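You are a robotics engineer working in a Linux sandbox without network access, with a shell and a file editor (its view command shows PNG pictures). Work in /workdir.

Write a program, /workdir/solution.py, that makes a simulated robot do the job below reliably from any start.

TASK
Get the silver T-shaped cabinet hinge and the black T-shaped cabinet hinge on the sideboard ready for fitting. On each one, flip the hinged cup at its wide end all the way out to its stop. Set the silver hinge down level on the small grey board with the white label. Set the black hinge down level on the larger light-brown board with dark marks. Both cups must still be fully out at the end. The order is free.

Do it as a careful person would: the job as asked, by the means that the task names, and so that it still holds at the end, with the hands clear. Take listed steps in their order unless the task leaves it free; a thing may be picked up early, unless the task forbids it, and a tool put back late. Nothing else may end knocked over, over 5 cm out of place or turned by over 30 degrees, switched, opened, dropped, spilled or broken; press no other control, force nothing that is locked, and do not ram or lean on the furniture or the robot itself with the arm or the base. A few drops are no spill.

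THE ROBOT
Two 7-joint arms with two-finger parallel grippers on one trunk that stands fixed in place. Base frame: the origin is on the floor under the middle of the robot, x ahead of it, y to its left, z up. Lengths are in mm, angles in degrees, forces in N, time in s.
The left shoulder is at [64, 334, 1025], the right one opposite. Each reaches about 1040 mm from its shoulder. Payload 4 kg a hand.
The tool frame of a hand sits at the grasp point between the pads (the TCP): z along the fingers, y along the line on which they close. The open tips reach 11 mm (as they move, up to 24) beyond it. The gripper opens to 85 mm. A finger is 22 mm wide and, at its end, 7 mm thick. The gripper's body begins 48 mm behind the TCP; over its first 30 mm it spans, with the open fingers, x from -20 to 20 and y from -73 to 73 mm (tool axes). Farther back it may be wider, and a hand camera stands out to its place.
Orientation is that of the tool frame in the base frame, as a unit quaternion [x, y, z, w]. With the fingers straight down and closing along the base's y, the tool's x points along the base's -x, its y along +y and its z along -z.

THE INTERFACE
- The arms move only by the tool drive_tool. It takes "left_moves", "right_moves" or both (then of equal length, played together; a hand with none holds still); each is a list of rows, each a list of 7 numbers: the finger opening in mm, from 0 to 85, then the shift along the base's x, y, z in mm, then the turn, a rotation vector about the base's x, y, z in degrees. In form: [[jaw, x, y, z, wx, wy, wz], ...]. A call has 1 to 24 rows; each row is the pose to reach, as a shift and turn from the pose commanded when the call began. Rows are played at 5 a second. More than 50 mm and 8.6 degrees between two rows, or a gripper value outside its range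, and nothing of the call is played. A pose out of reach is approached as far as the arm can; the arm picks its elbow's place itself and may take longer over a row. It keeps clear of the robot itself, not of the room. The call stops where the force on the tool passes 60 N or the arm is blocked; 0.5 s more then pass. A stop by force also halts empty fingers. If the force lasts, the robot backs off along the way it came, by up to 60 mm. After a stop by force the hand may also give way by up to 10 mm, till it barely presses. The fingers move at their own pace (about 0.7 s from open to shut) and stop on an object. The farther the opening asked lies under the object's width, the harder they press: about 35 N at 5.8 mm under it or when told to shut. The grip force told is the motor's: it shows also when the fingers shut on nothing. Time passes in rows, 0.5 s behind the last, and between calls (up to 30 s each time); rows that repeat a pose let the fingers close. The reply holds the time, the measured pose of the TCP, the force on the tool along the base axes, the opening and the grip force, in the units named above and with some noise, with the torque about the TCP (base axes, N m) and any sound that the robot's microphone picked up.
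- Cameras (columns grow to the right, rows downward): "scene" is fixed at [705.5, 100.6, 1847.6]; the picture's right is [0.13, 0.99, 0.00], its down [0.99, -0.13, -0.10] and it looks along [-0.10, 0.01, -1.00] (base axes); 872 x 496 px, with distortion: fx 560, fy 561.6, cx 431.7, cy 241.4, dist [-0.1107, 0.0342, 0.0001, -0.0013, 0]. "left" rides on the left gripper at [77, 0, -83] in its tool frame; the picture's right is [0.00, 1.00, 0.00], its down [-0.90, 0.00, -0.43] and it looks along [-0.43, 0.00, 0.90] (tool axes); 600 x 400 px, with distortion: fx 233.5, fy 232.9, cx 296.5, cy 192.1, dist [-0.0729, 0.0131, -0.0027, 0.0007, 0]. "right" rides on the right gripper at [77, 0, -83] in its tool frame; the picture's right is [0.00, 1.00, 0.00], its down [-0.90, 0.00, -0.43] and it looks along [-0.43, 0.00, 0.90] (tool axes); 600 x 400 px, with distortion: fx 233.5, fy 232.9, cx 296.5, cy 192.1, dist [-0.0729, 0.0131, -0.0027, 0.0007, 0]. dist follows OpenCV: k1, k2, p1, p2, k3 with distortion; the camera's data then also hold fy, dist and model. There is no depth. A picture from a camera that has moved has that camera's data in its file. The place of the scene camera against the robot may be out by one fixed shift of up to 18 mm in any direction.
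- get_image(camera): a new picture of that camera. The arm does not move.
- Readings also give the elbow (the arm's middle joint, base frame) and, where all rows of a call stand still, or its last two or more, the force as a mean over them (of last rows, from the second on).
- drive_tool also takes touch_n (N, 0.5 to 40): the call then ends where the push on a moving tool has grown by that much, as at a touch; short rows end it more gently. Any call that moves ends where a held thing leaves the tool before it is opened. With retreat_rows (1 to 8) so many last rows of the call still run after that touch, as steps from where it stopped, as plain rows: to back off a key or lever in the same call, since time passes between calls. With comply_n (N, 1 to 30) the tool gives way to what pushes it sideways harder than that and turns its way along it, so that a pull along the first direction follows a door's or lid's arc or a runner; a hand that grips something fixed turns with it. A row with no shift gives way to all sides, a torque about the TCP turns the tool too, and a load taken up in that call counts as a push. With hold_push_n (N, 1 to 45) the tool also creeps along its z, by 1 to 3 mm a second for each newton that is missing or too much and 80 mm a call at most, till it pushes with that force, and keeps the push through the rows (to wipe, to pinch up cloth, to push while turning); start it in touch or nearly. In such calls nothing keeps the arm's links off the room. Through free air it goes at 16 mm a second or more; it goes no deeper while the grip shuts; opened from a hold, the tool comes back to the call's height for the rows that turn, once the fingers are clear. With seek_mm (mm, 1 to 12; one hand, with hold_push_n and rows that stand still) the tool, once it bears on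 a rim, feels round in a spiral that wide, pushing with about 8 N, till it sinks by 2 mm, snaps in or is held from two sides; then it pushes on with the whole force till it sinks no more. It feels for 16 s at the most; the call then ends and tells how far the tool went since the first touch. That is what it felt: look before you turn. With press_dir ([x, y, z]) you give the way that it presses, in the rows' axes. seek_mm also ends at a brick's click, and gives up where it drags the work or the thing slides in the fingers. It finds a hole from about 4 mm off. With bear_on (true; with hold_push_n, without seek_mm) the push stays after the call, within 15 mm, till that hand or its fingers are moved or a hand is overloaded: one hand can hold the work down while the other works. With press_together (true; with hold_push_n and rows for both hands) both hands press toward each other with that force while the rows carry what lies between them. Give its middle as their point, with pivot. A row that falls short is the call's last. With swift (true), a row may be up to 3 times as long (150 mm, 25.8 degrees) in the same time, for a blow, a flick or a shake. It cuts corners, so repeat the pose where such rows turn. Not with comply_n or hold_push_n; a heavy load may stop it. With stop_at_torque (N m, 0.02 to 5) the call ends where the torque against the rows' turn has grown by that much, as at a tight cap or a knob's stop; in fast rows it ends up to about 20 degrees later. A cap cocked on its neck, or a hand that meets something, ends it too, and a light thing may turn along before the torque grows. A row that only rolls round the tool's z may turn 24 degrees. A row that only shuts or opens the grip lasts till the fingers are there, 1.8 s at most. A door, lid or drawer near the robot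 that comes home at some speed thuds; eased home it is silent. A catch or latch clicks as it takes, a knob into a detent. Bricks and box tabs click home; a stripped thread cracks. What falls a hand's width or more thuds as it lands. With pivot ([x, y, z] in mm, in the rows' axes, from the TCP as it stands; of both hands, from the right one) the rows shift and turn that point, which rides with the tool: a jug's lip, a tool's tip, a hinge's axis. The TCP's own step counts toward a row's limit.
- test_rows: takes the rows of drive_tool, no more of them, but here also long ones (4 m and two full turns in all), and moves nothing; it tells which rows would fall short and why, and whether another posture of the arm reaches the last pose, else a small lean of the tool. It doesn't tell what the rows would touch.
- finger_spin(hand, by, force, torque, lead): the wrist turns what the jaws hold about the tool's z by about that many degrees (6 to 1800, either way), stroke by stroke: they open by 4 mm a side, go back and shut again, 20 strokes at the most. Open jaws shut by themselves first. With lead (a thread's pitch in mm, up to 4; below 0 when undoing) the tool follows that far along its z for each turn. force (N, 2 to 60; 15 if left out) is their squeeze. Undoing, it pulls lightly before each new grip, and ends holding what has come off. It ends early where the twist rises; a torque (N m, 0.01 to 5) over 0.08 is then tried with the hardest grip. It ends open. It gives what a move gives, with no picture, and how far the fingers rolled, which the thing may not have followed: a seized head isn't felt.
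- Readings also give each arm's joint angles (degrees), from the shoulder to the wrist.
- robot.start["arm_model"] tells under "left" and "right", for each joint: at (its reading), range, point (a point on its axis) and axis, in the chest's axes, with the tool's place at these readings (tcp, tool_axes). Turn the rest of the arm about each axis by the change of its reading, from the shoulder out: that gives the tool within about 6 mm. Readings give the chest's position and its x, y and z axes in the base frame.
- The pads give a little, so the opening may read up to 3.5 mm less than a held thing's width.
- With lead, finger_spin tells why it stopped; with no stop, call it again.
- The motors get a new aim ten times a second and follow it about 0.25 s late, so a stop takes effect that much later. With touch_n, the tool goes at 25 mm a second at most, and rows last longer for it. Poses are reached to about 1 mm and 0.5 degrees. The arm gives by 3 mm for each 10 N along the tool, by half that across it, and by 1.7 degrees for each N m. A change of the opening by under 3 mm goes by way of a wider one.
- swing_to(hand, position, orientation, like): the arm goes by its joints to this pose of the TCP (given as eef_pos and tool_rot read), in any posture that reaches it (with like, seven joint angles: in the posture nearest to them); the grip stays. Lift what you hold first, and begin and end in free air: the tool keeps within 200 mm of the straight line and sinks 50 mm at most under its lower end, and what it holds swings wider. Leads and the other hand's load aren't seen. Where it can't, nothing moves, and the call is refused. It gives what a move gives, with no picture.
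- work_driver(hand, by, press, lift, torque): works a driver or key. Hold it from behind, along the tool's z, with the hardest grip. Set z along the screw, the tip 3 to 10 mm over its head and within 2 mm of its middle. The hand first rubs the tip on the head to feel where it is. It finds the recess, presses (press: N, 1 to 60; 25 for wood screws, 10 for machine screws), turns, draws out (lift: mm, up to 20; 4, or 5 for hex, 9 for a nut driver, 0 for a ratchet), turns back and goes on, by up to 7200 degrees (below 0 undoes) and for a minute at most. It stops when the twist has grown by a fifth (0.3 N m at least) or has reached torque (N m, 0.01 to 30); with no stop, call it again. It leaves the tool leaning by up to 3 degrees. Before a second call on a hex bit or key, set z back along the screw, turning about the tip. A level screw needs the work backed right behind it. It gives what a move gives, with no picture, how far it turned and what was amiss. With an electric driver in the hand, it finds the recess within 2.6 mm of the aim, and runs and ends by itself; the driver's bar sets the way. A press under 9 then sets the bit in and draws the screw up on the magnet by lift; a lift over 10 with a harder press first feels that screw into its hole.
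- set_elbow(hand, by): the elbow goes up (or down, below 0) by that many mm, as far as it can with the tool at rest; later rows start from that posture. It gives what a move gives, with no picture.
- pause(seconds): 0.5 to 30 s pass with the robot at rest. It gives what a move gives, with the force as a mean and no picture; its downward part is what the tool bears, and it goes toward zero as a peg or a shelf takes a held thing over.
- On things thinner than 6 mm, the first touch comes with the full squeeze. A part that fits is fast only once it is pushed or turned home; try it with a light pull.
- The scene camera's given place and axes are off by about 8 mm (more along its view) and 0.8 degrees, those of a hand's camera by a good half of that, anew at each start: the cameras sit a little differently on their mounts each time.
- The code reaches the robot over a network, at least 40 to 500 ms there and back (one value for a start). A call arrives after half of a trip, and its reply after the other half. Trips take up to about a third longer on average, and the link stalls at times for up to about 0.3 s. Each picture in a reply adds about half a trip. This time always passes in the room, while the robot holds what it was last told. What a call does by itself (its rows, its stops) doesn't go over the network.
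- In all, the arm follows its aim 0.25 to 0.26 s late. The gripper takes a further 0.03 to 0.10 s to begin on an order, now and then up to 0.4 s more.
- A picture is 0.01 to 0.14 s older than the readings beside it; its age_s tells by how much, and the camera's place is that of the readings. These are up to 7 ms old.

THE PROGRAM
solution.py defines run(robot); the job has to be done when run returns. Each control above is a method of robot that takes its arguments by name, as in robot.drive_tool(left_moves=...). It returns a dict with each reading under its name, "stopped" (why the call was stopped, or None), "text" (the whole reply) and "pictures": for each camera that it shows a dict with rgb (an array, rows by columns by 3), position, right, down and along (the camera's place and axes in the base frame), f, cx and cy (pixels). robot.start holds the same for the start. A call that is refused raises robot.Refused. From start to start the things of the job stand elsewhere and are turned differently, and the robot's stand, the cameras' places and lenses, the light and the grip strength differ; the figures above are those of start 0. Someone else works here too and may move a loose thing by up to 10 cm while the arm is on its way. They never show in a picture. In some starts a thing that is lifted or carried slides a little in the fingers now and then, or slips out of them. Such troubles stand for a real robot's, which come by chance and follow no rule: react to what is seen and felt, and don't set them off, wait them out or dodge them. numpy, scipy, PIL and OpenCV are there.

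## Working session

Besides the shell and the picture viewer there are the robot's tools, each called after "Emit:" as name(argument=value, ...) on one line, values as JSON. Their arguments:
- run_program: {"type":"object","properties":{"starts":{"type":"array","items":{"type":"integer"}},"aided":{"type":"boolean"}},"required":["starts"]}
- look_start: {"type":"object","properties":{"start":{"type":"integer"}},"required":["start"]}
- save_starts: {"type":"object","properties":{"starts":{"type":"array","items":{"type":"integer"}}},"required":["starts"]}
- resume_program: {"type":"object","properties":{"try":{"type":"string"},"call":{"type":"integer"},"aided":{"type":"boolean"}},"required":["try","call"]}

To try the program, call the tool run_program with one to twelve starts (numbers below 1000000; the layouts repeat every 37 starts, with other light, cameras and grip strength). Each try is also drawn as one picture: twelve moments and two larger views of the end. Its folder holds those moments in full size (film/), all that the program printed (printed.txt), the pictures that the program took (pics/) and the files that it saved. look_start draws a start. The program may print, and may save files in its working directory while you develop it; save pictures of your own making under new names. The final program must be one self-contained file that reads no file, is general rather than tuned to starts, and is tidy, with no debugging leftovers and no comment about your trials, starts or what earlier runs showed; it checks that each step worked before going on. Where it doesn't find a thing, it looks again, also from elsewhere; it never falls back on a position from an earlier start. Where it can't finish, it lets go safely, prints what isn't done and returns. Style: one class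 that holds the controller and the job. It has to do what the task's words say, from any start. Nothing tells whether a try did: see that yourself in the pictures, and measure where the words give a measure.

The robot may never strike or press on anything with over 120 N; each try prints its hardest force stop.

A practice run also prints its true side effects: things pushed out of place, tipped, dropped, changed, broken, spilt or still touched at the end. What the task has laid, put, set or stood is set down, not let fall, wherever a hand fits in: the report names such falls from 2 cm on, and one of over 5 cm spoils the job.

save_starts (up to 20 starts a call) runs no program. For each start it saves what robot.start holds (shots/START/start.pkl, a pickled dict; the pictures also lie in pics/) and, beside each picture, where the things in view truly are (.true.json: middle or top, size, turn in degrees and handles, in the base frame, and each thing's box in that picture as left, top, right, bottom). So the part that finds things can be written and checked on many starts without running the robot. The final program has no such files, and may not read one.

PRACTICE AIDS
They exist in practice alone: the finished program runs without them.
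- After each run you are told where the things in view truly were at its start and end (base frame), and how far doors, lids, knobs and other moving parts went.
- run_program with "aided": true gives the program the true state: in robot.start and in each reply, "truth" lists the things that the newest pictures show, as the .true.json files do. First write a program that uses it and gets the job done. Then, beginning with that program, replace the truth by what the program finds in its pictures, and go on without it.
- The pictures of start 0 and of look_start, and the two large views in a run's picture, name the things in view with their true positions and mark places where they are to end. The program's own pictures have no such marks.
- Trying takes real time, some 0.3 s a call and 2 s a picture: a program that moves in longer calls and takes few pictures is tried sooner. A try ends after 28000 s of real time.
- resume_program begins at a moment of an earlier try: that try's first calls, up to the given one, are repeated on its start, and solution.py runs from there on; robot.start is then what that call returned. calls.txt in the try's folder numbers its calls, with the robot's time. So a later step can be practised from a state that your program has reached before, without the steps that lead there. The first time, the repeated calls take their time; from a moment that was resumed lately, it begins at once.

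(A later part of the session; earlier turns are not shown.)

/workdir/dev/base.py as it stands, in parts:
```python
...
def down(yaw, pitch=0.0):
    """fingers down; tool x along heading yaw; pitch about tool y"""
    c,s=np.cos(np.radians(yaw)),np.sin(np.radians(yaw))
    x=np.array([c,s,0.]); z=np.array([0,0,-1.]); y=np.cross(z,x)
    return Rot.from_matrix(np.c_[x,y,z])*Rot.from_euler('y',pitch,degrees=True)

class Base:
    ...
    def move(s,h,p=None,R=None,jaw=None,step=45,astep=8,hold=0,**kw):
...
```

View /workdir/tmp/a.png

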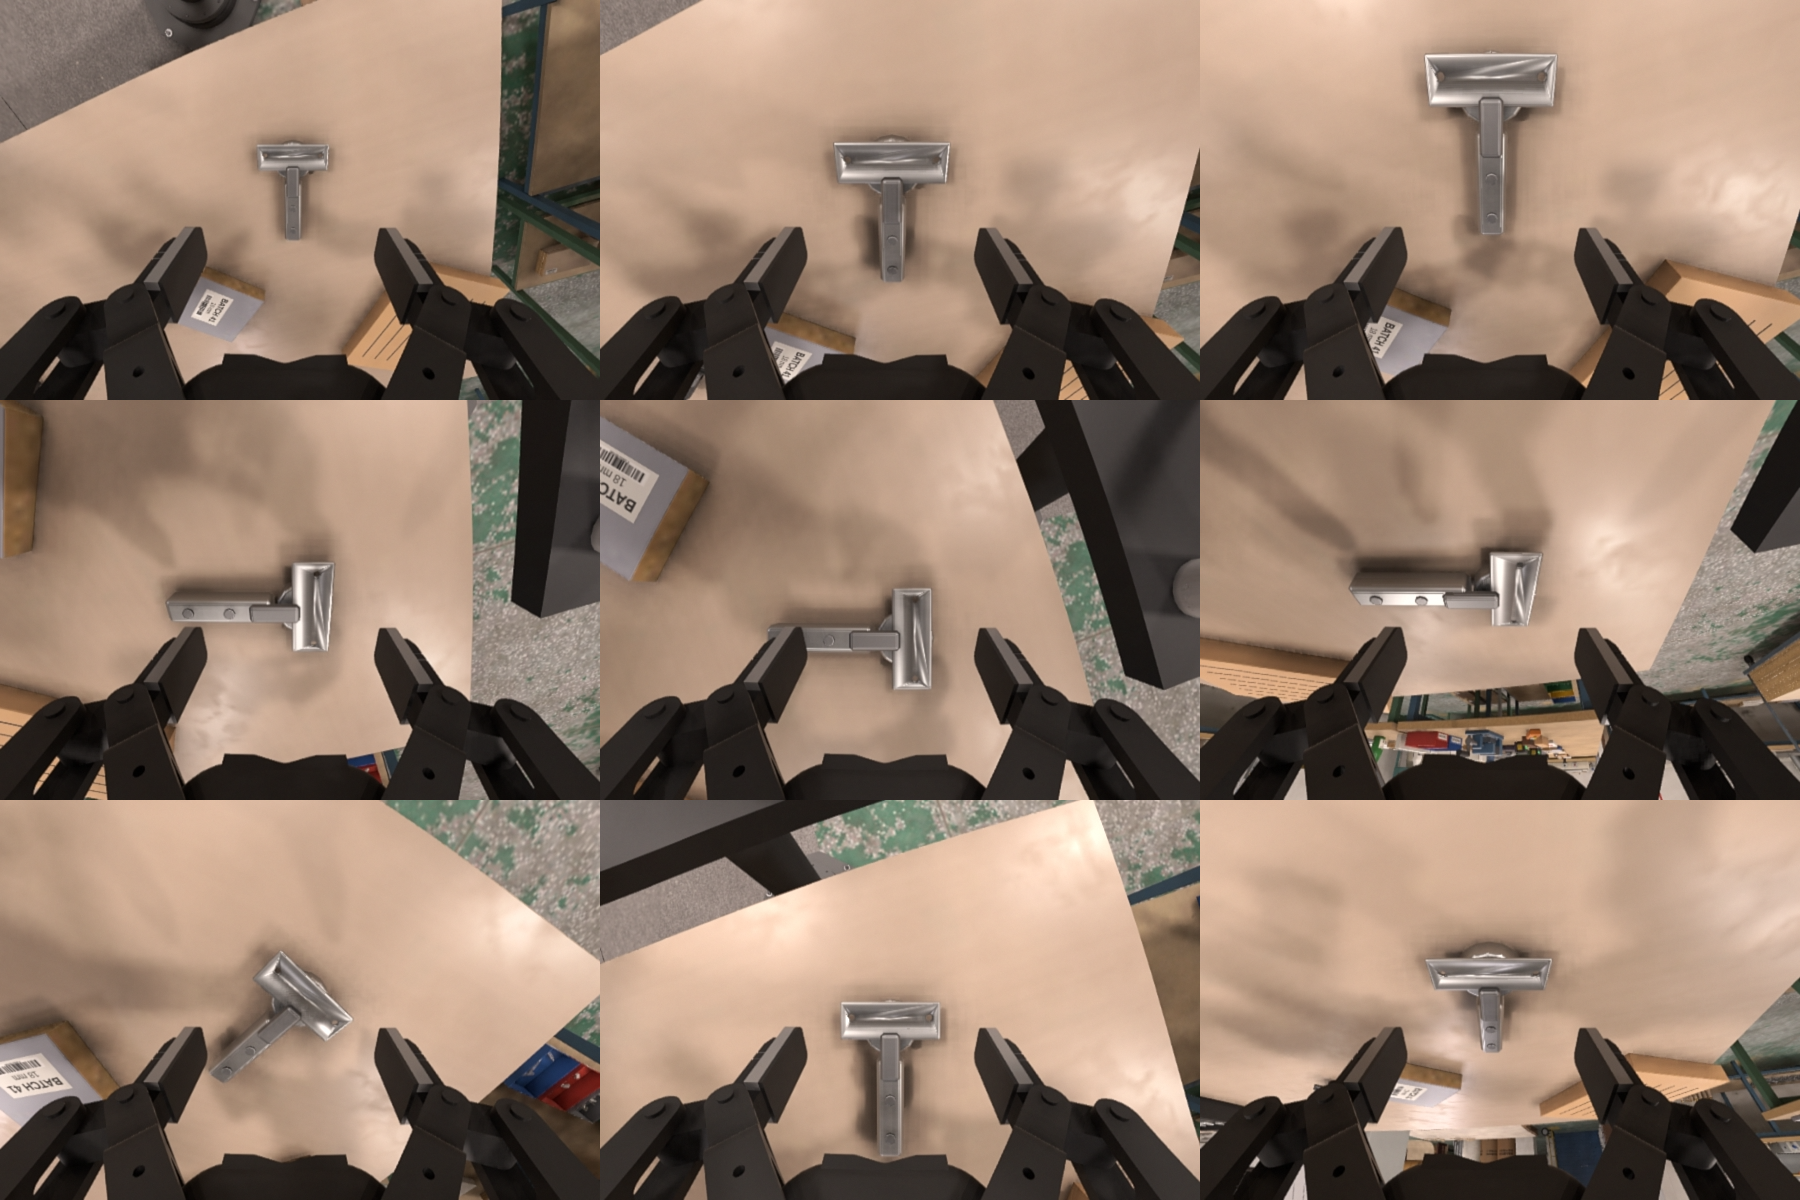

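```bash
cd /workdir; cat > dev/vis.py <<'EOF'
import numpy as np, cv2, pickle, json
def load(png):
    p=json.load(open(png.replace('.png','.json'))); p['rgb']=cv2.imread(png)[:,:,::-1].copy(); return p
def proj(p,X):
    X=np.asarray(X,float); d=X-np.array(p['position'])
    z=d@np.array(p['along']); x=d@np.array(p['right'])/z; y=d@np.array(p['down'])/z
    k1,k2,p1,p2,k3=p['dist']; r=x*x+y*y; f=1+k1*r+k2*r*r+k3*r**3
    return np.stack([p['cx']+p['f']*(x*f+2*p1*x*y+p2*(r+2*x*x)), p['cy']+p['fy']*(y*f+p1*(r+2*y*y)+2*p2*x*y)],-1)
def ortho(p,o,u,v,ur,vr,res=0.1,grid=5):
    a=np.arange(ur[0],ur[1],res); b=np.arange(vr[1],vr[0],-res)
    A,B=np.meshgrid(a,b)
    X=np.array(o)+A[...,None]*u+B[...,None]*v
    q=proj(p,X).astype(np.float32)
    im=cv2.remap(p['rgb'],q[...,0],q[...,1],cv2.INTER_CUBIC)[:,:,::-1].copy()
    if grid:
        for x in range(int(np.ceil(ur[0]/grid))*grid,ur[1],grid):
            for y in range(int(np.ceil(vr[0]/grid))*grid,vr[1],grid):
                cv2.circle(im,(int((x-ur[0])/res),int((vr[1]-y)/res)),2 if (x==0 or y==0) else 1,(0,0,255) if x%10==0 and y%10==0 else (255,0,0),-1)
    return im
EOF
python3 -c "
import sys; sys.path.insert(0,'dev')
from vis import *
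c=np.array([558,193,927.]); yaw=-19
u=np.array([np.cos(np.radians(yaw)),np.sin(np.radians(yaw)),0]); v=np.array([-u[1],u[0],0]); w=np.array([0,0,1.])
P=c-44*u; P[2]=934
ims=[ortho(load(f'runs/002_start0/pics/{n:03d}_left.png'),P,u,v,(-35,85),(-40,40),res=0.125) for n in (7,13,15,24)]
cv2.imwrite('tmp/a.png',np.vstack([np.hstack(ims[:2]),np.hstack(ims[2:])]))
"
```

```text
(no output)
```

View /workdir/tmp/a.png

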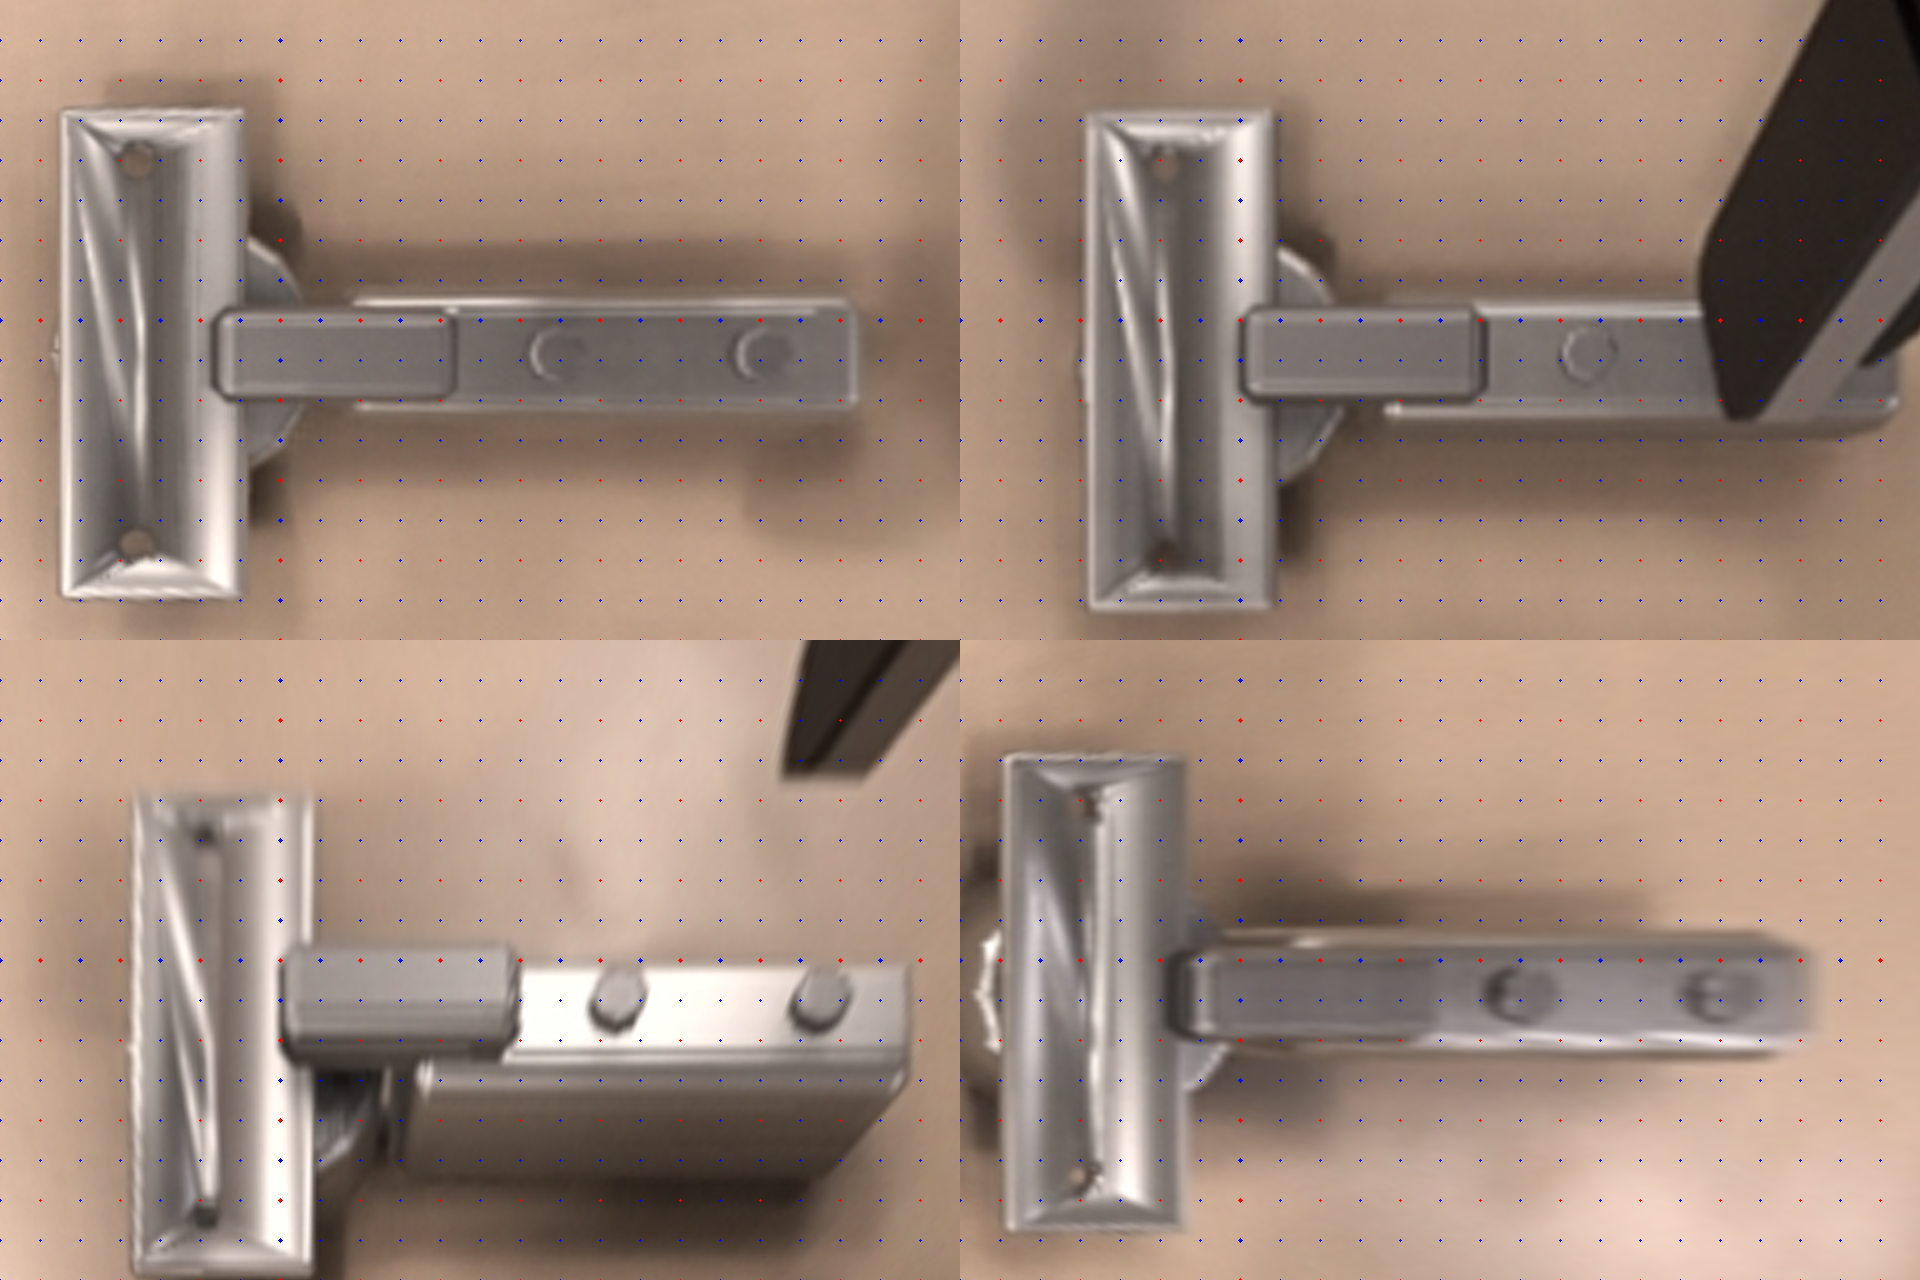

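View /workdir/runs/002_start0/film.png

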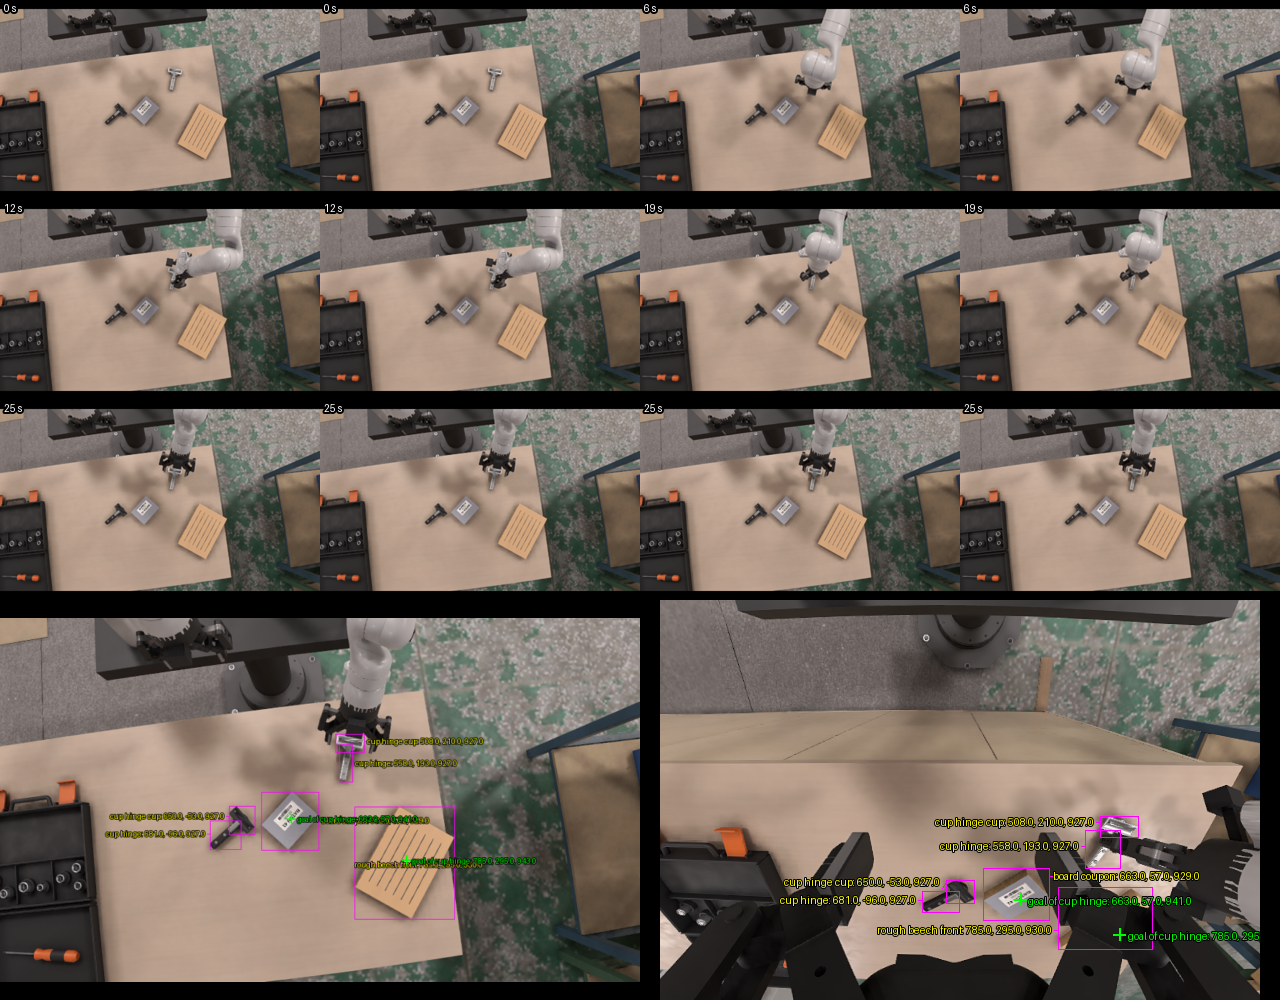

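```bash
cd /workdir; cat >> dev/base.py <<'EOF'
    def arc(s,h,P,axis,deg,n=None,hold=0,shift=(0,0,0),**kw):
        n=n or int(np.ceil(abs(deg)/5)); rows=[]
        for i in range(1,n+1):
            w=np.array(axis)*deg*i/n; R=Rot.from_rotvec(w,degrees=True)
            p=P+R.apply(s.pos[h]-P)+np.array(shift)*i/n
            rows.append([float(v) for v in (s.jaw[h],*(p-s.pos[h]),*w)])
        rows+=[rows[-1]]*hold
        o=s.r.drive_tool(**{h+'_moves':rows},**kw); s.last=o
        if o['stopped']:
            print('STOP',o['stopped'])
            s.pos[h]=np.array(o[h+'_eef_pos'],float); s.rot[h]=Rot.from_quat(o[h+'_tool_rot']); return o
        s.pos[h]=p; s.rot[h]=R*s.rot[h]
        return o
    def rep(s,h,tag,o=None,cam=None):
        o=o or s.last
        extra=[l for l in o['text'].split('\n') if not l.startswith(('left','right','chest','t:'))]
        print(tag,'pos',o[h+'_eef_pos'],'F',o[h+'_contact_force'],'M',o[h+'_moment'],'gap',o[h+'_finger_gap'],o[h+'_grasp_force'],extra)
        if cam:
            o=s.r.get_image(camera=cam)
            print('     ',[(t['centre'],t.get('now',t.get('tilt')),t.get('pivot',t.get('yaw'))) for t in o['truth'] if 'hinge' in t['name'] and np.linalg.norm(np.array(t['centre'])-s.pos[h])<120])
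EOF
cat > dev/e1.py <<'EOF'
def run(robot):
    b=Base(robot)
    c=np.array([558,193,927.]); yaw=-19
    u=np.array([np.cos(np.radians(yaw)),np.sin(np.radians(yaw)),0]); v=np.array([-u[1],u[0],0]); Z=np.array([0,0,1.])
    P=c-44*u; P[2]=934
    h='left'
    R0=Rot.from_rotvec(-20*v,degrees=True)*down(180+yaw)
    # observer
    d=v*np.cos(np.radians(25))-Z*np.sin(np.radians(25))
    o=b.move(h,P+[0,0,100]-12*u,R0)
    Ro=down(yaw-90)
    Ro=Rot.from_rotvec(u*35,degrees=True)*Ro
    b.move('right',P-v*150+Z*150,Ro)
    b.move('right',P-v*100+Z*50,Ro); b.rep('right','obs',cam='right')
    b.move(h,P-14*u+Z*30,jaw=72); b.rep(h,'above',cam='right')
    b.move(h,P-14*u+Z*10,hold=2); b.rep(h,'down',cam='right')
    b.move(h,jaw=52,hold=5); b.rep(h,'grip',cam='right')
    for k in range(6):
        b.arc(h,P,v,10,hold=3); b.rep(h,f'arc{k}',cam='right')
    b.move(h,jaw=72,hold=5); b.rep(h,'open',cam='right')
    robot.pause(seconds=2); b.rep(h,'open',cam='left')
    b.move(h,b.pos[h]+Z*60); b.rep(h,'up',cam='right')
EOF
cat dev/base.py dev/e1.py > solution.py
```

```text
(no output)
```

Emit:
run_program(starts=[0], aided=true)

```text
start 0: the program ran to its end; ended at 37 s after 28 calls; force stops 0; side effects: cup of cup hinge was not taken as far as it goes; cup of cup hinge was not taken as far as it goes; picture: runs/003_start0/film.png
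truly, at the start (base frame, mm): cup hinge cup middle [508.0, 210.0, 927.0], turned to -0.0 degrees (shut 0.0, open 100.0); cup hinge middle [558.0, 193.0, 927.0], turned -19.0 degrees; board coupon middle [663.0, 57.0, 929.0], turned -49.0 degrees; cup hinge cup middle [650.0, -53.0, 927.0], turned to -0.0 degrees (shut 0.0, open 100.0); cup hinge middle [681.0, -96.0, 927.0], turned -55.0 degrees; rough beech front middle [785.0, 295.0, 930.0], turned -37.0 degrees
truly, at the end (base frame, mm): cup hinge cup middle [505.0, 211.0, 938.0], turned to 57.7 degrees (shut 0.0, open 100.0); cup hinge middle [557.0, 194.0, 928.0], turned -18.0 degrees; board coupon middle [663.0, 57.0, 929.0], turned -49.0 degrees; cup hinge cup middle [650.0, -53.0, 927.0], turned to -0.0 degrees (shut 0.0, open 100.0); cup hinge middle [681.0, -96.0, 927.0], turned -55.0 degrees; rough beech front middle [785.0, 295.0, 930.0], turned -37.0 degrees
truly, parts that move: cup hinge cup turns from 0 (shut) to 100 (open) degrees: -0 at the start, -0 to 0.1 on the way, 0.1 at the end; cup hinge cup turns from 0 (shut) to 100 (open) degrees: -0 at the start, -0 to -0 on the way, -0 at the end; cup hinge cup turns from 0 (shut) to 100 (open) degrees: 9.4 at the start, 9.4 to 9.4 on the way, 9.4 at the end; cup hinge cup turns from 0 (shut) to 100 (open) degrees: 18.8 at the start, 18.8 to 38.8 on the way, 38.8 at the end; cup hinge cup turns from 0 (shut) to 100 (open) degrees: 49.4 at the start, 49.4 to 49.4 on the way, 49.4 at the end; cup hinge cup turns from 0 (shut) to 100 (open) degrees: 57.6 at the start, 57.6 to 57.7 on the way, 57.7 at the end
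obs pos [484.4, 112.8, 984.0] F [-0.2, 0.0, -0.3] M [-0.03, 0.01, 0.02] gap 85.1 0.1 []
      [([508.0, 210.0, 927.0], -0.0, [516.0, 207.0, 934.0])]
above pos [502.2, 211.0, 963.0] F [0.3, -0.7, -0.2] M [0.0, 0.0, -0.02] gap 72.3 0.0 []
      [([508.0, 210.0, 927.0], -0.0, [516.0, 207.0, 934.0]), ([558.0, 193.0, 927.0], 0, -19.0)]
down pos [502.9, 211.1, 943.4] F [0.6, -0.3, -0.4] M [0.01, -0.01, -0.02] gap 72.3 0.0 []
      [([508.0, 210.0, 927.0], -0.0, [516.0, 207.0, 934.0]), ([558.0, 193.0, 927.0], 0, -19.0)]
grip pos [503.0, 211.1, 943.7] F [0.1, -0.7, 0.1] M [0.06, 0.0, 0.01] gap 62.1 30.0 []
      [([508.0, 209.0, 927.0], 0.1, [516.0, 207.0, 934.0]), ([558.0, 193.0, 928.0], 0, -19.0)]
arc0 pos [504.8, 211.0, 947.2] F [-1.0, 0.3, 2.6] M [0.03, -0.08, 0.0] gap 62.1 30.3 []
      [([507.0, 210.0, 930.0], 9.4, [516.0, 207.0, 935.0]), ([558.0, 193.0, 928.0], 1, -19.0)]
arc1 pos [507.1, 210.4, 949.8] F [-0.3, 0.7, 3.8] M [0.01, -0.06, 0.03] gap 62.1 30.5 []
      [([506.0, 211.0, 932.0], 18.8, [517.0, 207.0, 936.0]), ([558.0, 193.0, 928.0], 1, -18.0)]
arc2 pos [509.8, 209.6, 951.4] F [-0.3, 0.6, 3.6] M [0.01, -0.05, 0.0] gap 62.1 30.3 []
      [([506.0, 211.0, 934.0], 28.7, [517.0, 207.0, 936.0]), ([558.0, 194.0, 928.0], 1, -18.0)]
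arc3 pos [512.4, 208.7, 952.1] F [1.9, 0.8, 4.4] M [0.03, 0.01, 0.02] gap 62.1 30.3 []
      [([506.0, 211.0, 936.0], 38.8, [517.0, 207.0, 936.0]), ([558.0, 194.0, 928.0], 1, -18.0)]
arc4 pos [514.9, 207.8, 952.2] F [0.9, 0.7, 3.4] M [-0.06, -0.05, 0.01] gap 62.1 30.3 []
      [([506.0, 211.0, 937.0], 49.4, [516.0, 208.0, 935.0]), ([558.0, 194.0, 928.0], 1, -19.0)]
arc5 pos [516.1, 207.6, 951.5] F [1.8, 0.7, 4.4] M [-0.01, -0.09, -0.01] gap 62.1 29.8 []
      [([505.0, 211.0, 938.0], 57.6, [516.0, 208.0, 934.0]), ([557.0, 194.0, 928.0], 0, -18.0)]
open pos [516.1, 207.6, 951.5] F [0.0, -0.1, 0.9] M [0.02, -0.01, -0.01] gap 72.0 0.1 []
      [([505.0, 211.0, 938.0], 57.7, [516.0, 208.0, 934.0]), ([557.0, 194.0, 928.0], 0, -18.0)]
open pos [516.1, 207.6, 951.5] F [0.0, -0.1, 0.9] M [0.02, -0.01, -0.01] gap 72.0 0.1 []
      [([505.0, 211.0, 938.0], 57.7, [516.0, 208.0, 934.0]), ([557.0, 194.0, 928.0], 0, -18.0)]
up pos [515.3, 207.7, 951.6] F [0.6, 0.3, 0.8] M [-0.01, 0.03, 0.03] gap 72.0 0.1 []
      [([505.0, 211.0, 938.0], 57.7, [516.0, 208.0, 934.0]), ([557.0, 194.0, 928.0], 0, -18.0)]
```

```bash
cd /workdir; cat > dev/mont.py <<'EOF'
import sys,cv2,glob,numpy as np
def mont(fs,cols=3,out='tmp/a.png',scale=1.0,crop=None):
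    ims=[]
    for f in fs:
        im=cv2.imread(f)
        if crop: im=im[crop[1]:crop[3],crop[0]:crop[2]]
        im=cv2.resize(im,None,fx=scale,fy=scale,interpolation=cv2.INTER_CUBIC if scale>1 else cv2.INTER_AREA)
        cv2.putText(im,f.split('/')[-1],(3,14),0,0.5,(0,255,255),1); ims.append(im)
    H=max(i.shape[0] for i in ims); W=max(i.shape[1] for i in ims)
    ims=[cv2.copyMakeBorder(i,0,H-i.shape[0],0,W-i.shape[1],0) for i in ims]
    while len(ims)%cols: ims.append(np.zeros_like(ims[0]))
    cv2.imwrite(out,np.vstack([np.hstack(ims[j:j+cols]) for j in range(0,len(ims),cols)]))
if __name__=='__main__':
    import argparse
    a=argparse.ArgumentParser(); a.add_argument('f',nargs='+'); a.add_argument('-c',type=int,default=3); a.add_argument('-s',type=float,default=1); a.add_argument('-k',type=int,nargs=4); a.add_argument('-o',default='tmp/a.png')
    a=a.parse_args(); mont(a.f,a.c,a.o,a.s,a.k)
EOF
python3 dev/mont.py $(ls runs/003_start0/pics/*.png | tail -12) -c 4 -s 0.8
```

```text
(no output)
```

View /workdir/tmp/a.png

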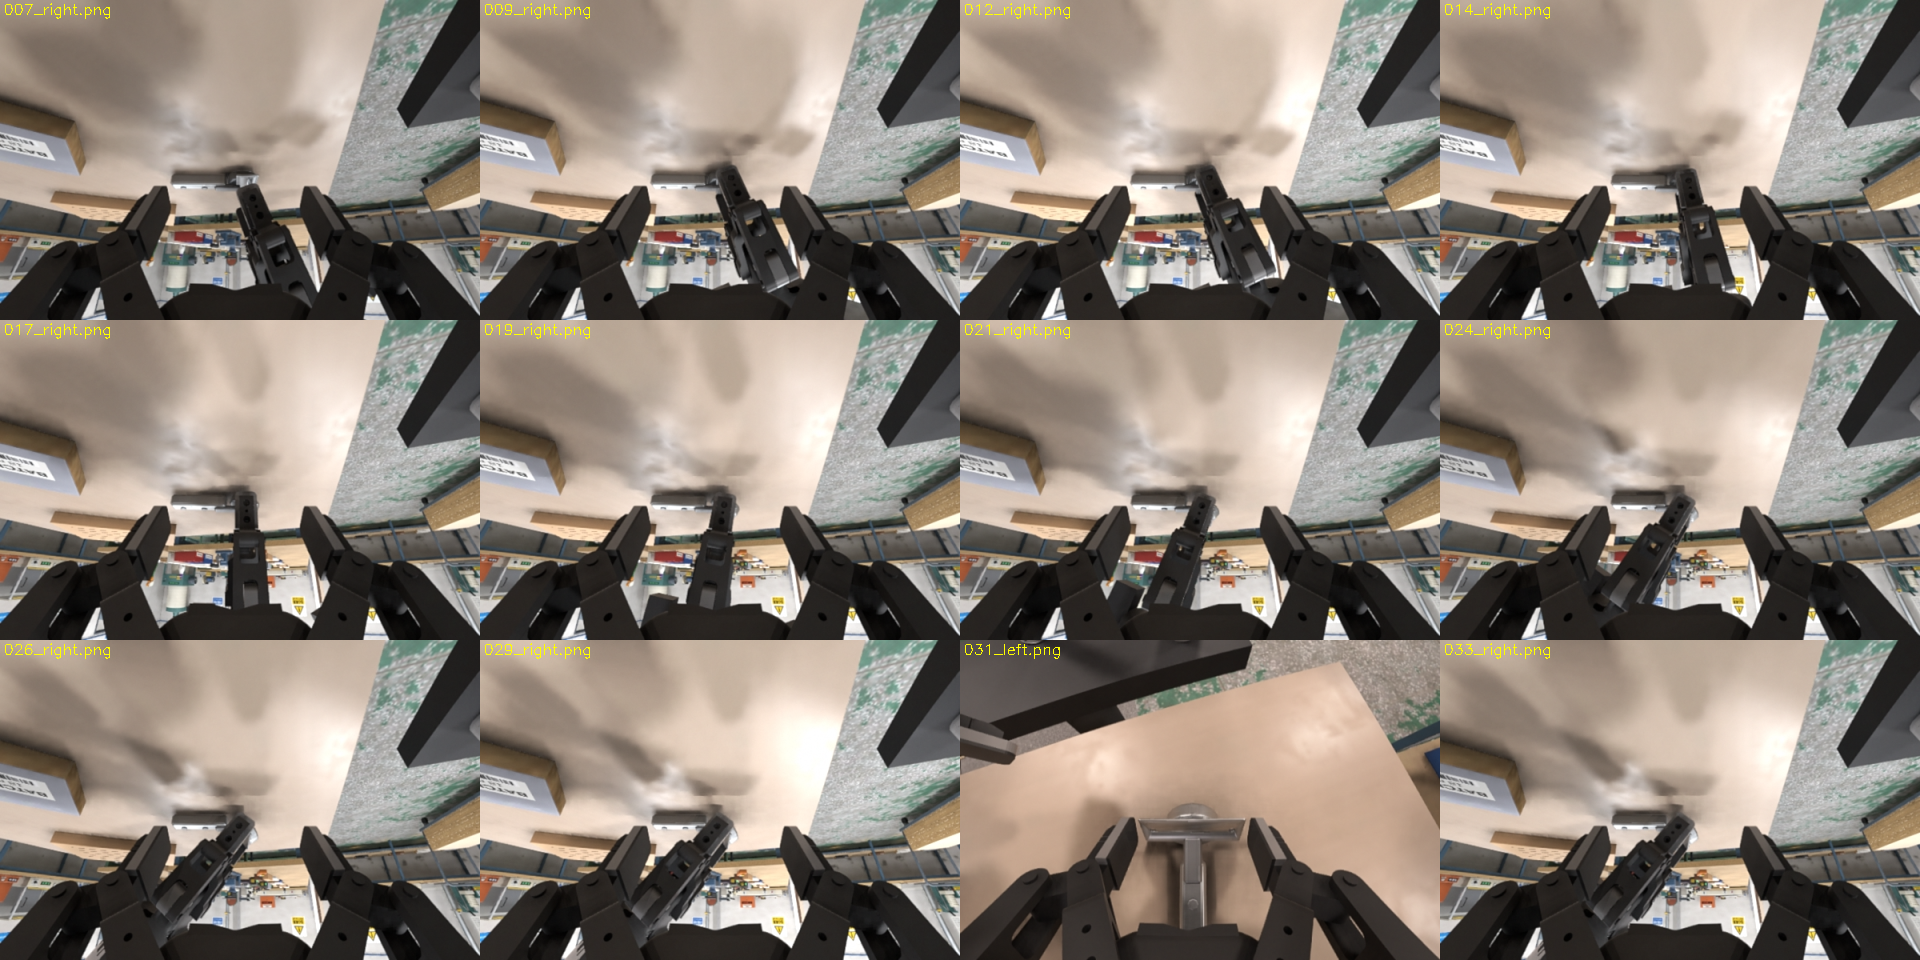

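```bash
cd /workdir; cat runs/003_start0/calls.txt | tail -5; cat > dev/e1.py <<'EOF'
def run(robot):
    b=Base(robot); h='left'
    print(robot.start['text'])
    o=robot.test_rows(left_moves=[[72,0,0,30,0,0,0],[72,0,0,60,0,0,0],[72,500,0,60,0,0,0],[72,0,0,60,0,0,0]]); print({k:v for k,v in o.items()})
    o=b.move(h,b.pos[h]+[0,0,60]); print(o['text'])
    z=b.rot[h].apply([0,0,1])
    o=robot.test_rows(left_moves=[[72,0,0,30,0,0,0]]); print(o)
    o=robot.test_rows(right_moves=[[72,0,-200,130,0,0,0]]); print(o)
    print(b.move('right',b.pos['right']+[0,-200,130])['text'])
    o=robot.test_rows(left_moves=[[72,0,0,30,0,0,0]]); print(o)
    try:
        o=robot.swing_to(hand='right',position=[600,-300,1100],orientation=list(down(0).as_quat())); print(o['text'])
    except robot.Refused as e: print('REF',e)
    print([m for m in dir(robot) if not m.startswith('_')])
EOF
cat dev/base.py dev/e1.py > solution.py
```

```text
24 31.6 s get_image
25 34.5 s pause
26 34.8 s get_image
27 36.0 s drive_tool
28 36.2 s get_image
```

Emit:
resume_program(try="003_start0", call=25, aided=true)

```text
start 0: the program ran to its end; ended at 49 s after 7 calls; force stops 0; side effects: cup of cup hinge was not taken as far as it goes; cup of cup hinge was not taken as far as it goes; picture: runs/004_start0/film.png
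truly, at the start (base frame, mm): cup hinge cup middle [508.0, 210.0, 927.0], turned to -0.0 degrees (shut 0.0, open 100.0); cup hinge middle [558.0, 193.0, 927.0], turned -19.0 degrees; board coupon middle [663.0, 57.0, 929.0], turned -49.0 degrees; cup hinge cup middle [650.0, -53.0, 927.0], turned to -0.0 degrees (shut 0.0, open 100.0); cup hinge middle [681.0, -96.0, 927.0], turned -55.0 degrees; rough beech front middle [785.0, 295.0, 930.0], turned -37.0 degrees
truly, at the end (base frame, mm): cup hinge cup middle [506.0, 211.0, 938.0], turned to 57.4 degrees (shut 0.0, open 100.0); cup hinge middle [558.0, 194.0, 928.0], turned -18.0 degrees; board coupon middle [663.0, 57.0, 929.0], turned -49.0 degrees; cup hinge cup middle [650.0, -53.0, 927.0], turned to -0.0 degrees (shut 0.0, open 100.0); cup hinge middle [681.0, -96.0, 927.0], turned -55.0 degrees; rough beech front middle [785.0, 295.0, 930.0], turned -37.0 degrees; left case latch middle [537.0, -447.0, 934.0], turned to 100.0 degrees (shut 0.0, open 100.0); hex socket middle [710.0, -430.0, 936.0], turned -90.0 degrees; hex socket middle [750.0, -430.0, 936.0], turned -90.0 degrees; hex socket middle [730.0, -470.0, 936.0], turned -90.0 degrees; tool case middle [660.0, -535.0, 937.0], turned -90.0 degrees; hex socket middle [745.0, -520.0, 936.0], turned -90.0 degrees; hex socket middle [740.0, -560.0, 936.0], turned -90.0 degrees; right case latch middle [537.0, -623.0, 934.0], turned to 100.0 degrees (shut 0.0, open 100.0); hex socket middle [750.0, -610.0, 936.0], turned -90.0 degrees; orange screwdriver middle [893.0, -539.0, 937.0], turned -98.0 degrees
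truly, parts that move: cup hinge cup turns from 0 (shut) to 100 (open) degrees: -0 at the start, -0 to -0 on the way, 0 at the end; cup hinge cup turns from 0 (shut) to 100 (open) degrees: -0 at the start, -0 to -0 on the way, -0 at the end; cup hinge cup turns from 0 (shut) to 100 (open) degrees: 9.3 at the start, 9.3 to 9.3 on the way, 9.3 at the end; cup hinge cup turns from 0 (shut) to 100 (open) degrees: 18.8 at the start, 18.8 to 38.8 on the way, 38.8 at the end; cup hinge cup turns from 0 (shut) to 100 (open) degrees: 28.6 at the start, 28.6 to 28.6 on the way, 28.6 at the end; cup hinge cup turns from 0 (shut) to 100 (open) degrees: 49.6 at the start, 49.6 to 49.6 on the way, 49.6 at the end; cup hinge cup turns from 0 (shut) to 100 (open) degrees: 57.4 at the start, 57.4 to 57.4 on the way, 57.4 at the end; left case latch turns from 0 (shut) to 100 (open) degrees: 100 at the start, 100 to 100 on the way, 100 at the end
nt 6, 7 at its end (1 is at the shoulder); short by 26.0 mm and 0.0 degrees; no clear posture reaches the last pose from here; it does with the tool turned by [11.0, -4.0, -9.0] degrees about the base axes)', 'left hand would fall short': 'row 1 (row 1: joint 6, 7 at its end (1 is at the shoulder); short by 26.0 mm and 0.0 degrees; no clear posture reaches the last pose from here; it does with the tool turned by [11.0, -4.0, -9.0] degrees about the base axes)', 'truth': [{'name': 'cup hinge cup', 'centre': [506.0, 211.0, 938.0], 'moves': 'turns', 'axis': [0.31, 0.95, 0.0], 'pivot': [516.0, 208.0, 934.0], 'now': 57.4, 'shut_open': [0.0, 100.0]}, {'name': 'cup hinge', 'centre': [558.0, 194.0, 928.0], 'size': [66.0, 17.0, 15.0], 'yaw': -18.0, 'tilt': 0, 'foot_top_z': [920.0, 935.0]}, {'name': 'board coupon', 'centre': [663.0, 57.0, 929.0], 'size':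 [100.0, 80.0, 18.0], 'yaw': -49.0, 'tilt': 0, 'foot_top_z': [920.0, 938.0]}, {'name': 'cup hinge cup', 'centre': [650.0, -53.0, 927.0], 'moves': 'turns', 'axis': [0.82, 0.57, 0.0], 'pivot': [655.0, -60.0, 934.0], 'now': -0.0, 'shut_open': [0.0, 100.0]}, {'name': 'cup hinge', 'centre': [681.0, -96.0, 927.0], 'size': [66.0, 17.0, 15.0], 'yaw': -55.0, 'tilt': 0, 'foot_top_z': [920.0, 935.0]}, {'name': 'rough beech front', 'centre': [785.0, 295.0, 930.0], 'size': [200.0, 140.0, 20.0], 'yaw': -37.0, 'tilt': 0, 'foot_top_z': [920.0, 940.0]}, {'name': 'left case latch', 'centre': [537.0, -447.0, 934.0], 'handles': [[521.0, -447.0, 930.0]], 'moves': 'turns', 'axis': [0.0, -1.0, 0.0], 'pivot': [562.0, -447.0, 940.0], 'now': 100.0, 'shut_open': [0.0, 100.0]}, {'name': 'hex socket', 'centre': [710.0, -430.0, 936.0], 'size': [20.0, 20.0, 22.0], 'yaw': -90.0, 'tilt': 0, 'foot_top_z': [925.0, 947.0]}], 'pictures': {}}
t: 49.0
left_eef_pos: [515.6, 207.8, 951.6]
left_tool_rot: [0.155, 0.934, 0.053, -0.317]
left_contact_force: [0.9, 0.1, 0.4]
left_moment: [-0.03, -0.02, -0.01]
left_finger_gap: 71.9
left_grasp_force: 0.0
left_joint angles: [9.6, 58.1, -20.0, 43.8, 14.0, 117.6, 174.8]
left_elbow: [412.7, 272.8, 1250.1]
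right_eef_pos: [599.9, -299.9, 1100.3]
right_tool_rot: [1.0, 0.0, 0.002, 0.002]
right_contact_force: [0.4, 1.1, 0.5]
right_moment: [-0.01, -0.05, 0.0]
right_finger_gap: 85.1
right_grasp_force: 0.0
right_joint angles: [-21.3, 56.7, -99.4, 50.3, 68.2, 117.1, -37.0]
right_elbow: [381.4, -468.8, 1261.4]
chest position: [0.1, -0.1, 1024.8]
chest axes: [[1.0, 0.0, 0.0], [0.0, 1.0, 0.0], [0.0, 0.0, 1.0]]
['Refused', 'start']
```

```bash
cd /workdir; cut -c1-900 runs/004_start0/printed.txt | head -90; cat runs/004_start0/calls.txt | tail -9
```

```text
t: 33.3
left_eef_pos: [516.5, 207.6, 951.6]
left_tool_rot: [0.155, 0.934, 0.053, -0.317]
left_contact_force: [-0.5, -0.7, -0.5]
left_mean force: [-0.21, -0.03, -0.07]
left_moment: [0.02, 0.01, -0.02]
left_finger_gap: 71.9
left_grasp_force: 0.1
left_joint angles: [9.7, 58.3, -20.0, 43.4, 14.0, 117.8, 174.9]
left_elbow: [410.7, 275.6, 1247.8]
right_eef_pos: [484.8, 112.9, 983.8]
right_tool_rot: [-0.555, 0.776, 0.173, 0.245]
right_contact_force: [-0.6, 0.2, -0.2]
right_mean force: [-0.2, 0.07, 0.03]
right_moment: [0.0, 0.01, 0.0]
right_finger_gap: 85.1
right_grasp_force: 0.0
right_joint angles: [-4.0, 53.3, -80.9, 92.8, 62.5, 47.1, 164.1]
right_elbow: [390.2, -365.2, 1279.4]
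chest position: [0.1, -0.1, 1024.8]
chest axes: [[1.0, 0.0, 0.0], [0.0, 1.0, 0.0], [0.0, 0.0, 1.0]]
{'stopped': None, 'text': 'left hand would fall short: row 1, 2, 3, 4 (row 1: joint 6, 7 at its end (1 is at the shoulder); short by 28.0 mm and 0.0 degrees; no clear posture reaches the last pose from here; it does with the tool turned by [4.0, -13.0, -7.0] degrees about the base axes)', 'left hand would fall short': 'row 1, 2, 3, 4 (row 1: joint 6, 7 at its end (1 is at the shoulder); short by 28.0 mm and 0.0 degrees; no clear posture reaches the last pose from here; it does with the tool turned by [4.0, -13.0, -7.0] degrees about the base axes)', 'truth': [{'name': 'cup hinge cup', 'centre': [506.0, 211.0, 938.0], 'moves': 'turns', 'axis': [0.31, 0.95, 0.0], 'pivot': [516.0, 208.0, 934.0], 'now': 57.4, 'shut_open': [0.0, 100.0]}, {'name': 'cup hinge', 'centre': [558.0, 194.0, 928.0], 'size': [66.0, 17.0, 15.0], 'yaw': -18.0, 'tilt': 0, 'foot_top_z': [920.0, 935.0]}, {'name': 'board co
t: 34.5
left_eef_pos: [515.6, 207.8, 951.4]
left_tool_rot: [0.155, 0.934, 0.053, -0.317]
left_contact_force: [-0.4, 0.1, -0.5]
left_moment: [0.0, 0.01, -0.02]
left_finger_gap: 71.9
left_grasp_force: 0.0
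left_joint angles: [9.6, 58.1, -20.0, 43.8, 14.0, 117.5, 174.8]
left_elbow: [412.7, 272.8, 1250.1]
left hand out of reach, approached as far as the arm can: row 1 (row 1: joint 6, 7 at its end (1 is at the shoulder); short by 28.0 mm and 0.0 degrees)
right_eef_pos: [484.8, 112.9, 983.8]
right_tool_rot: [-0.555, 0.776, 0.173, 0.245]
right_contact_force: [0.0, -0.2, -0.5]
right_moment: [0.02, 0.02, 0.01]
right_finger_gap: 85.1
right_grasp_force: 0.0
right_joint angles: [-4.0, 53.3, -80.9, 92.8, 62.5, 47.1, 164.1]
right_elbow: [390.2, -365.2, 1279.4]
left joints allow a turn about the tool's z of: [0.0, -360.0]
chest position: [0.1, -0.1, 1024.8]
chest axes: [[1.0, 0.0, 0.0], [0.0, 1.0, 0.0], [0.0, 0.0, 1.0]]
{'stopped': None, 'text': 'left hand would fall short: row 1 (row 1: joint 6, 7 at its end (1 is at the shoulder); short by 26.0 mm and 0.0 degrees; no clear posture reaches the last pose from here; it does with the tool turned by [11.0, -4.0, -9.0] degrees about the base axes)', 'left hand would fall short': 'row 1 (row 1: joint 6, 7 at its end (1 is at the shoulder); short by 26.0 mm and 0.0 degrees; no clear posture reaches the last pose from here; it does with the tool turned by [11.0, -4.0, -9.0] degrees about the base axes)', 'truth': [{'name': 'cup hinge cup', 'centre': [506.0, 211.0, 938.0], 'moves': 'turns', 'axis': [0.31, 0.95, 0.0], 'pivot': [516.0, 208.0, 934.0], 'now': 57.4, 'shut_open': [0.0, 100.0]}, {'name': 'cup hinge', 'centre': [558.0, 194.0, 928.0], 'size': [66.0, 17.0, 15.0], 'yaw': -18.0, 'tilt': 0, 'foot_top_z': [920.0, 935.0]}, {'name': 'board coupon', 'centre': [
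{'stopped': None, 'text': 'every row is in reach', 'every row is in reach': '', 'truth': [{'name': 'cup hinge cup', 'centre': [506.0, 211.0, 938.0], 'moves': 'turns', 'axis': [0.31, 0.95, 0.0], 'pivot': [516.0, 208.0, 934.0], 'now': 57.4, 'shut_open': [0.0, 100.0]}, {'name': 'cup hinge', 'centre': [558.0, 194.0, 928.0], 'size': [66.0, 17.0, 15.0], 'yaw': -18.0, 'tilt': 0, 'foot_top_z': [920.0, 935.0]}, {'name': 'board coupon', 'centre': [663.0, 57.0, 929.0], 'size': [100.0, 80.0, 18.0], 'yaw': -49.0, 'tilt': 0, 'foot_top_z': [920.0, 938.0]}, {'name': 'cup hinge cup', 'centre': [650.0, -53.0, 927.0], 'moves': 'turns', 'axis': [0.82, 0.57, 0.0], 'pivot': [655.0, -60.0, 934.0], 'now': -0.0, 'shut_open': [0.0, 100.0]}, {'name': 'cup hinge', 'centre': [681.0, -96.0, 927.0], 'size': [66.0, 17.0, 15.0], 'yaw': -55.0, 'tilt': 0, 'foot_top_z': [920.0, 935.0]}, {'name': 'rough beech front', 'centr
t: 37.1
left_eef_pos: [515.6, 207.8, 951.5]
left_tool_rot: [0.155, 0.934, 0.053, -0.317]
left_contact_force: [0.1, -0.3, 0.5]
left_moment: [-0.01, 0.0, -0.02]
left_finger_gap: 71.9
left_grasp_force: 0.0
left_joint angles: [9.6, 58.1, -20.0, 43.8, 14.0, 117.6, 174.8]
left_elbow: [412.7, 272.8, 1250.1]
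right_eef_pos: [483.3, -87.8, 1114.1]
right_tool_rot: [-0.555, 0.775, 0.175, 0.247]
right_contact_force: [-0.1, 0.6, -0.3]
right_moment: [-0.04, -0.02, 0.0]
right_finger_gap: 85.1
right_grasp_force: 0.1
right_joint angles: [-32.0, 60.4, -119.1, 93.0, 58.9, 78.4, 175.4]
right_elbow: [359.7, -537.9, 1238.7]
right joints allow a turn about the tool's z of: [360.0, -10.0]
chest position: [0.1, -0.1, 1024.8]
chest axes: [[1.0, -0.0001, 0.0], [0.0001, 1.0, 0.0], [0.0, 0.0, 1.0]]
{'stopped': None, 'text': 'left hand would fall short: row 1 (row 1: joint 6, 7 at its end (1 is at the shoulder); short by 26.0 mm and 0.0 degrees; no clear posture reaches the last pose from here; it does with the tool turned by [11.0, -4.0, -9.0] degrees about the base axes)', 'left hand would fall short': 'row 1 (row 1: joint 6, 7 at its end (1 is at the shoulder); short by 26.0 mm and 0.0 degrees; no clear posture reaches the last pose from here; it does with the tool turned by [11.0, -4.0, -9.0] degrees about the base axes)', 'truth': [{'name': 'cup hinge cup', 'centre': [506.0, 211.0, 938.0], 'moves': 'turns', 'axis': [0.31, 0.95, 0.0], 'pivot': [516.0, 208.0, 934.0], 'now': 57.4, 'shut_open': [0.0, 100.0]}, {'name': 'cup hinge', 'centre': [558.0, 194.0, 928.0], 'size': [66.0, 17.0, 15.0], 'yaw': -18.0, 'tilt': 0, 'foot_top_z': [920.0, 935.0]}, {'name': 'board coupon', 'centre': [
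t: 49.0
left_eef_pos: [515.6, 207.8, 951.6]
left_tool_rot: [0.155, 0.934, 0.053, -0.317]
left_contact_force: [0.9, 0.1, 0.4]
left_moment: [-0.03, -0.02, -0.01]
left_finger_gap: 71.9
left_grasp_force: 0.0
left_joint angles: [9.6, 58.1, -20.0, 43.8, 14.0, 117.6, 174.8]
left_elbow: [412.7, 272.8, 1250.1]
right_eef_pos: [599.9, -299.9, 1100.3]
right_tool_rot: [1.0, 0.0, 0.002, 0.002]
right_contact_force: [0.4, 1.1, 0.5]
right_moment: [-0.01, -0.05, 0.0]
right_finger_gap: 85.1
right_grasp_force: 0.0
right_joint angles: [-21.3, 56.7, -99.4, 50.3, 68.2, 117.1, -37.0]
right_elbow: [381.4, -468.8, 1261.4]
chest position: [0.1, -0.1, 1024.8]
chest axes: [[1.0, 0.0, 0.0], [0.0, 1.0, 0.0], [0.0, 0.0, 1.0]]
['Refused', 'start']
24 30.3 s get_image
25 33.3 s pause
26 33.5 s test_rows
27 34.5 s drive_tool
28 34.8 s test_rows
29 35.1 s test_rows
30 37.1 s drive_tool
31 37.4 s test_rows
32 49.0 s swing_to
```

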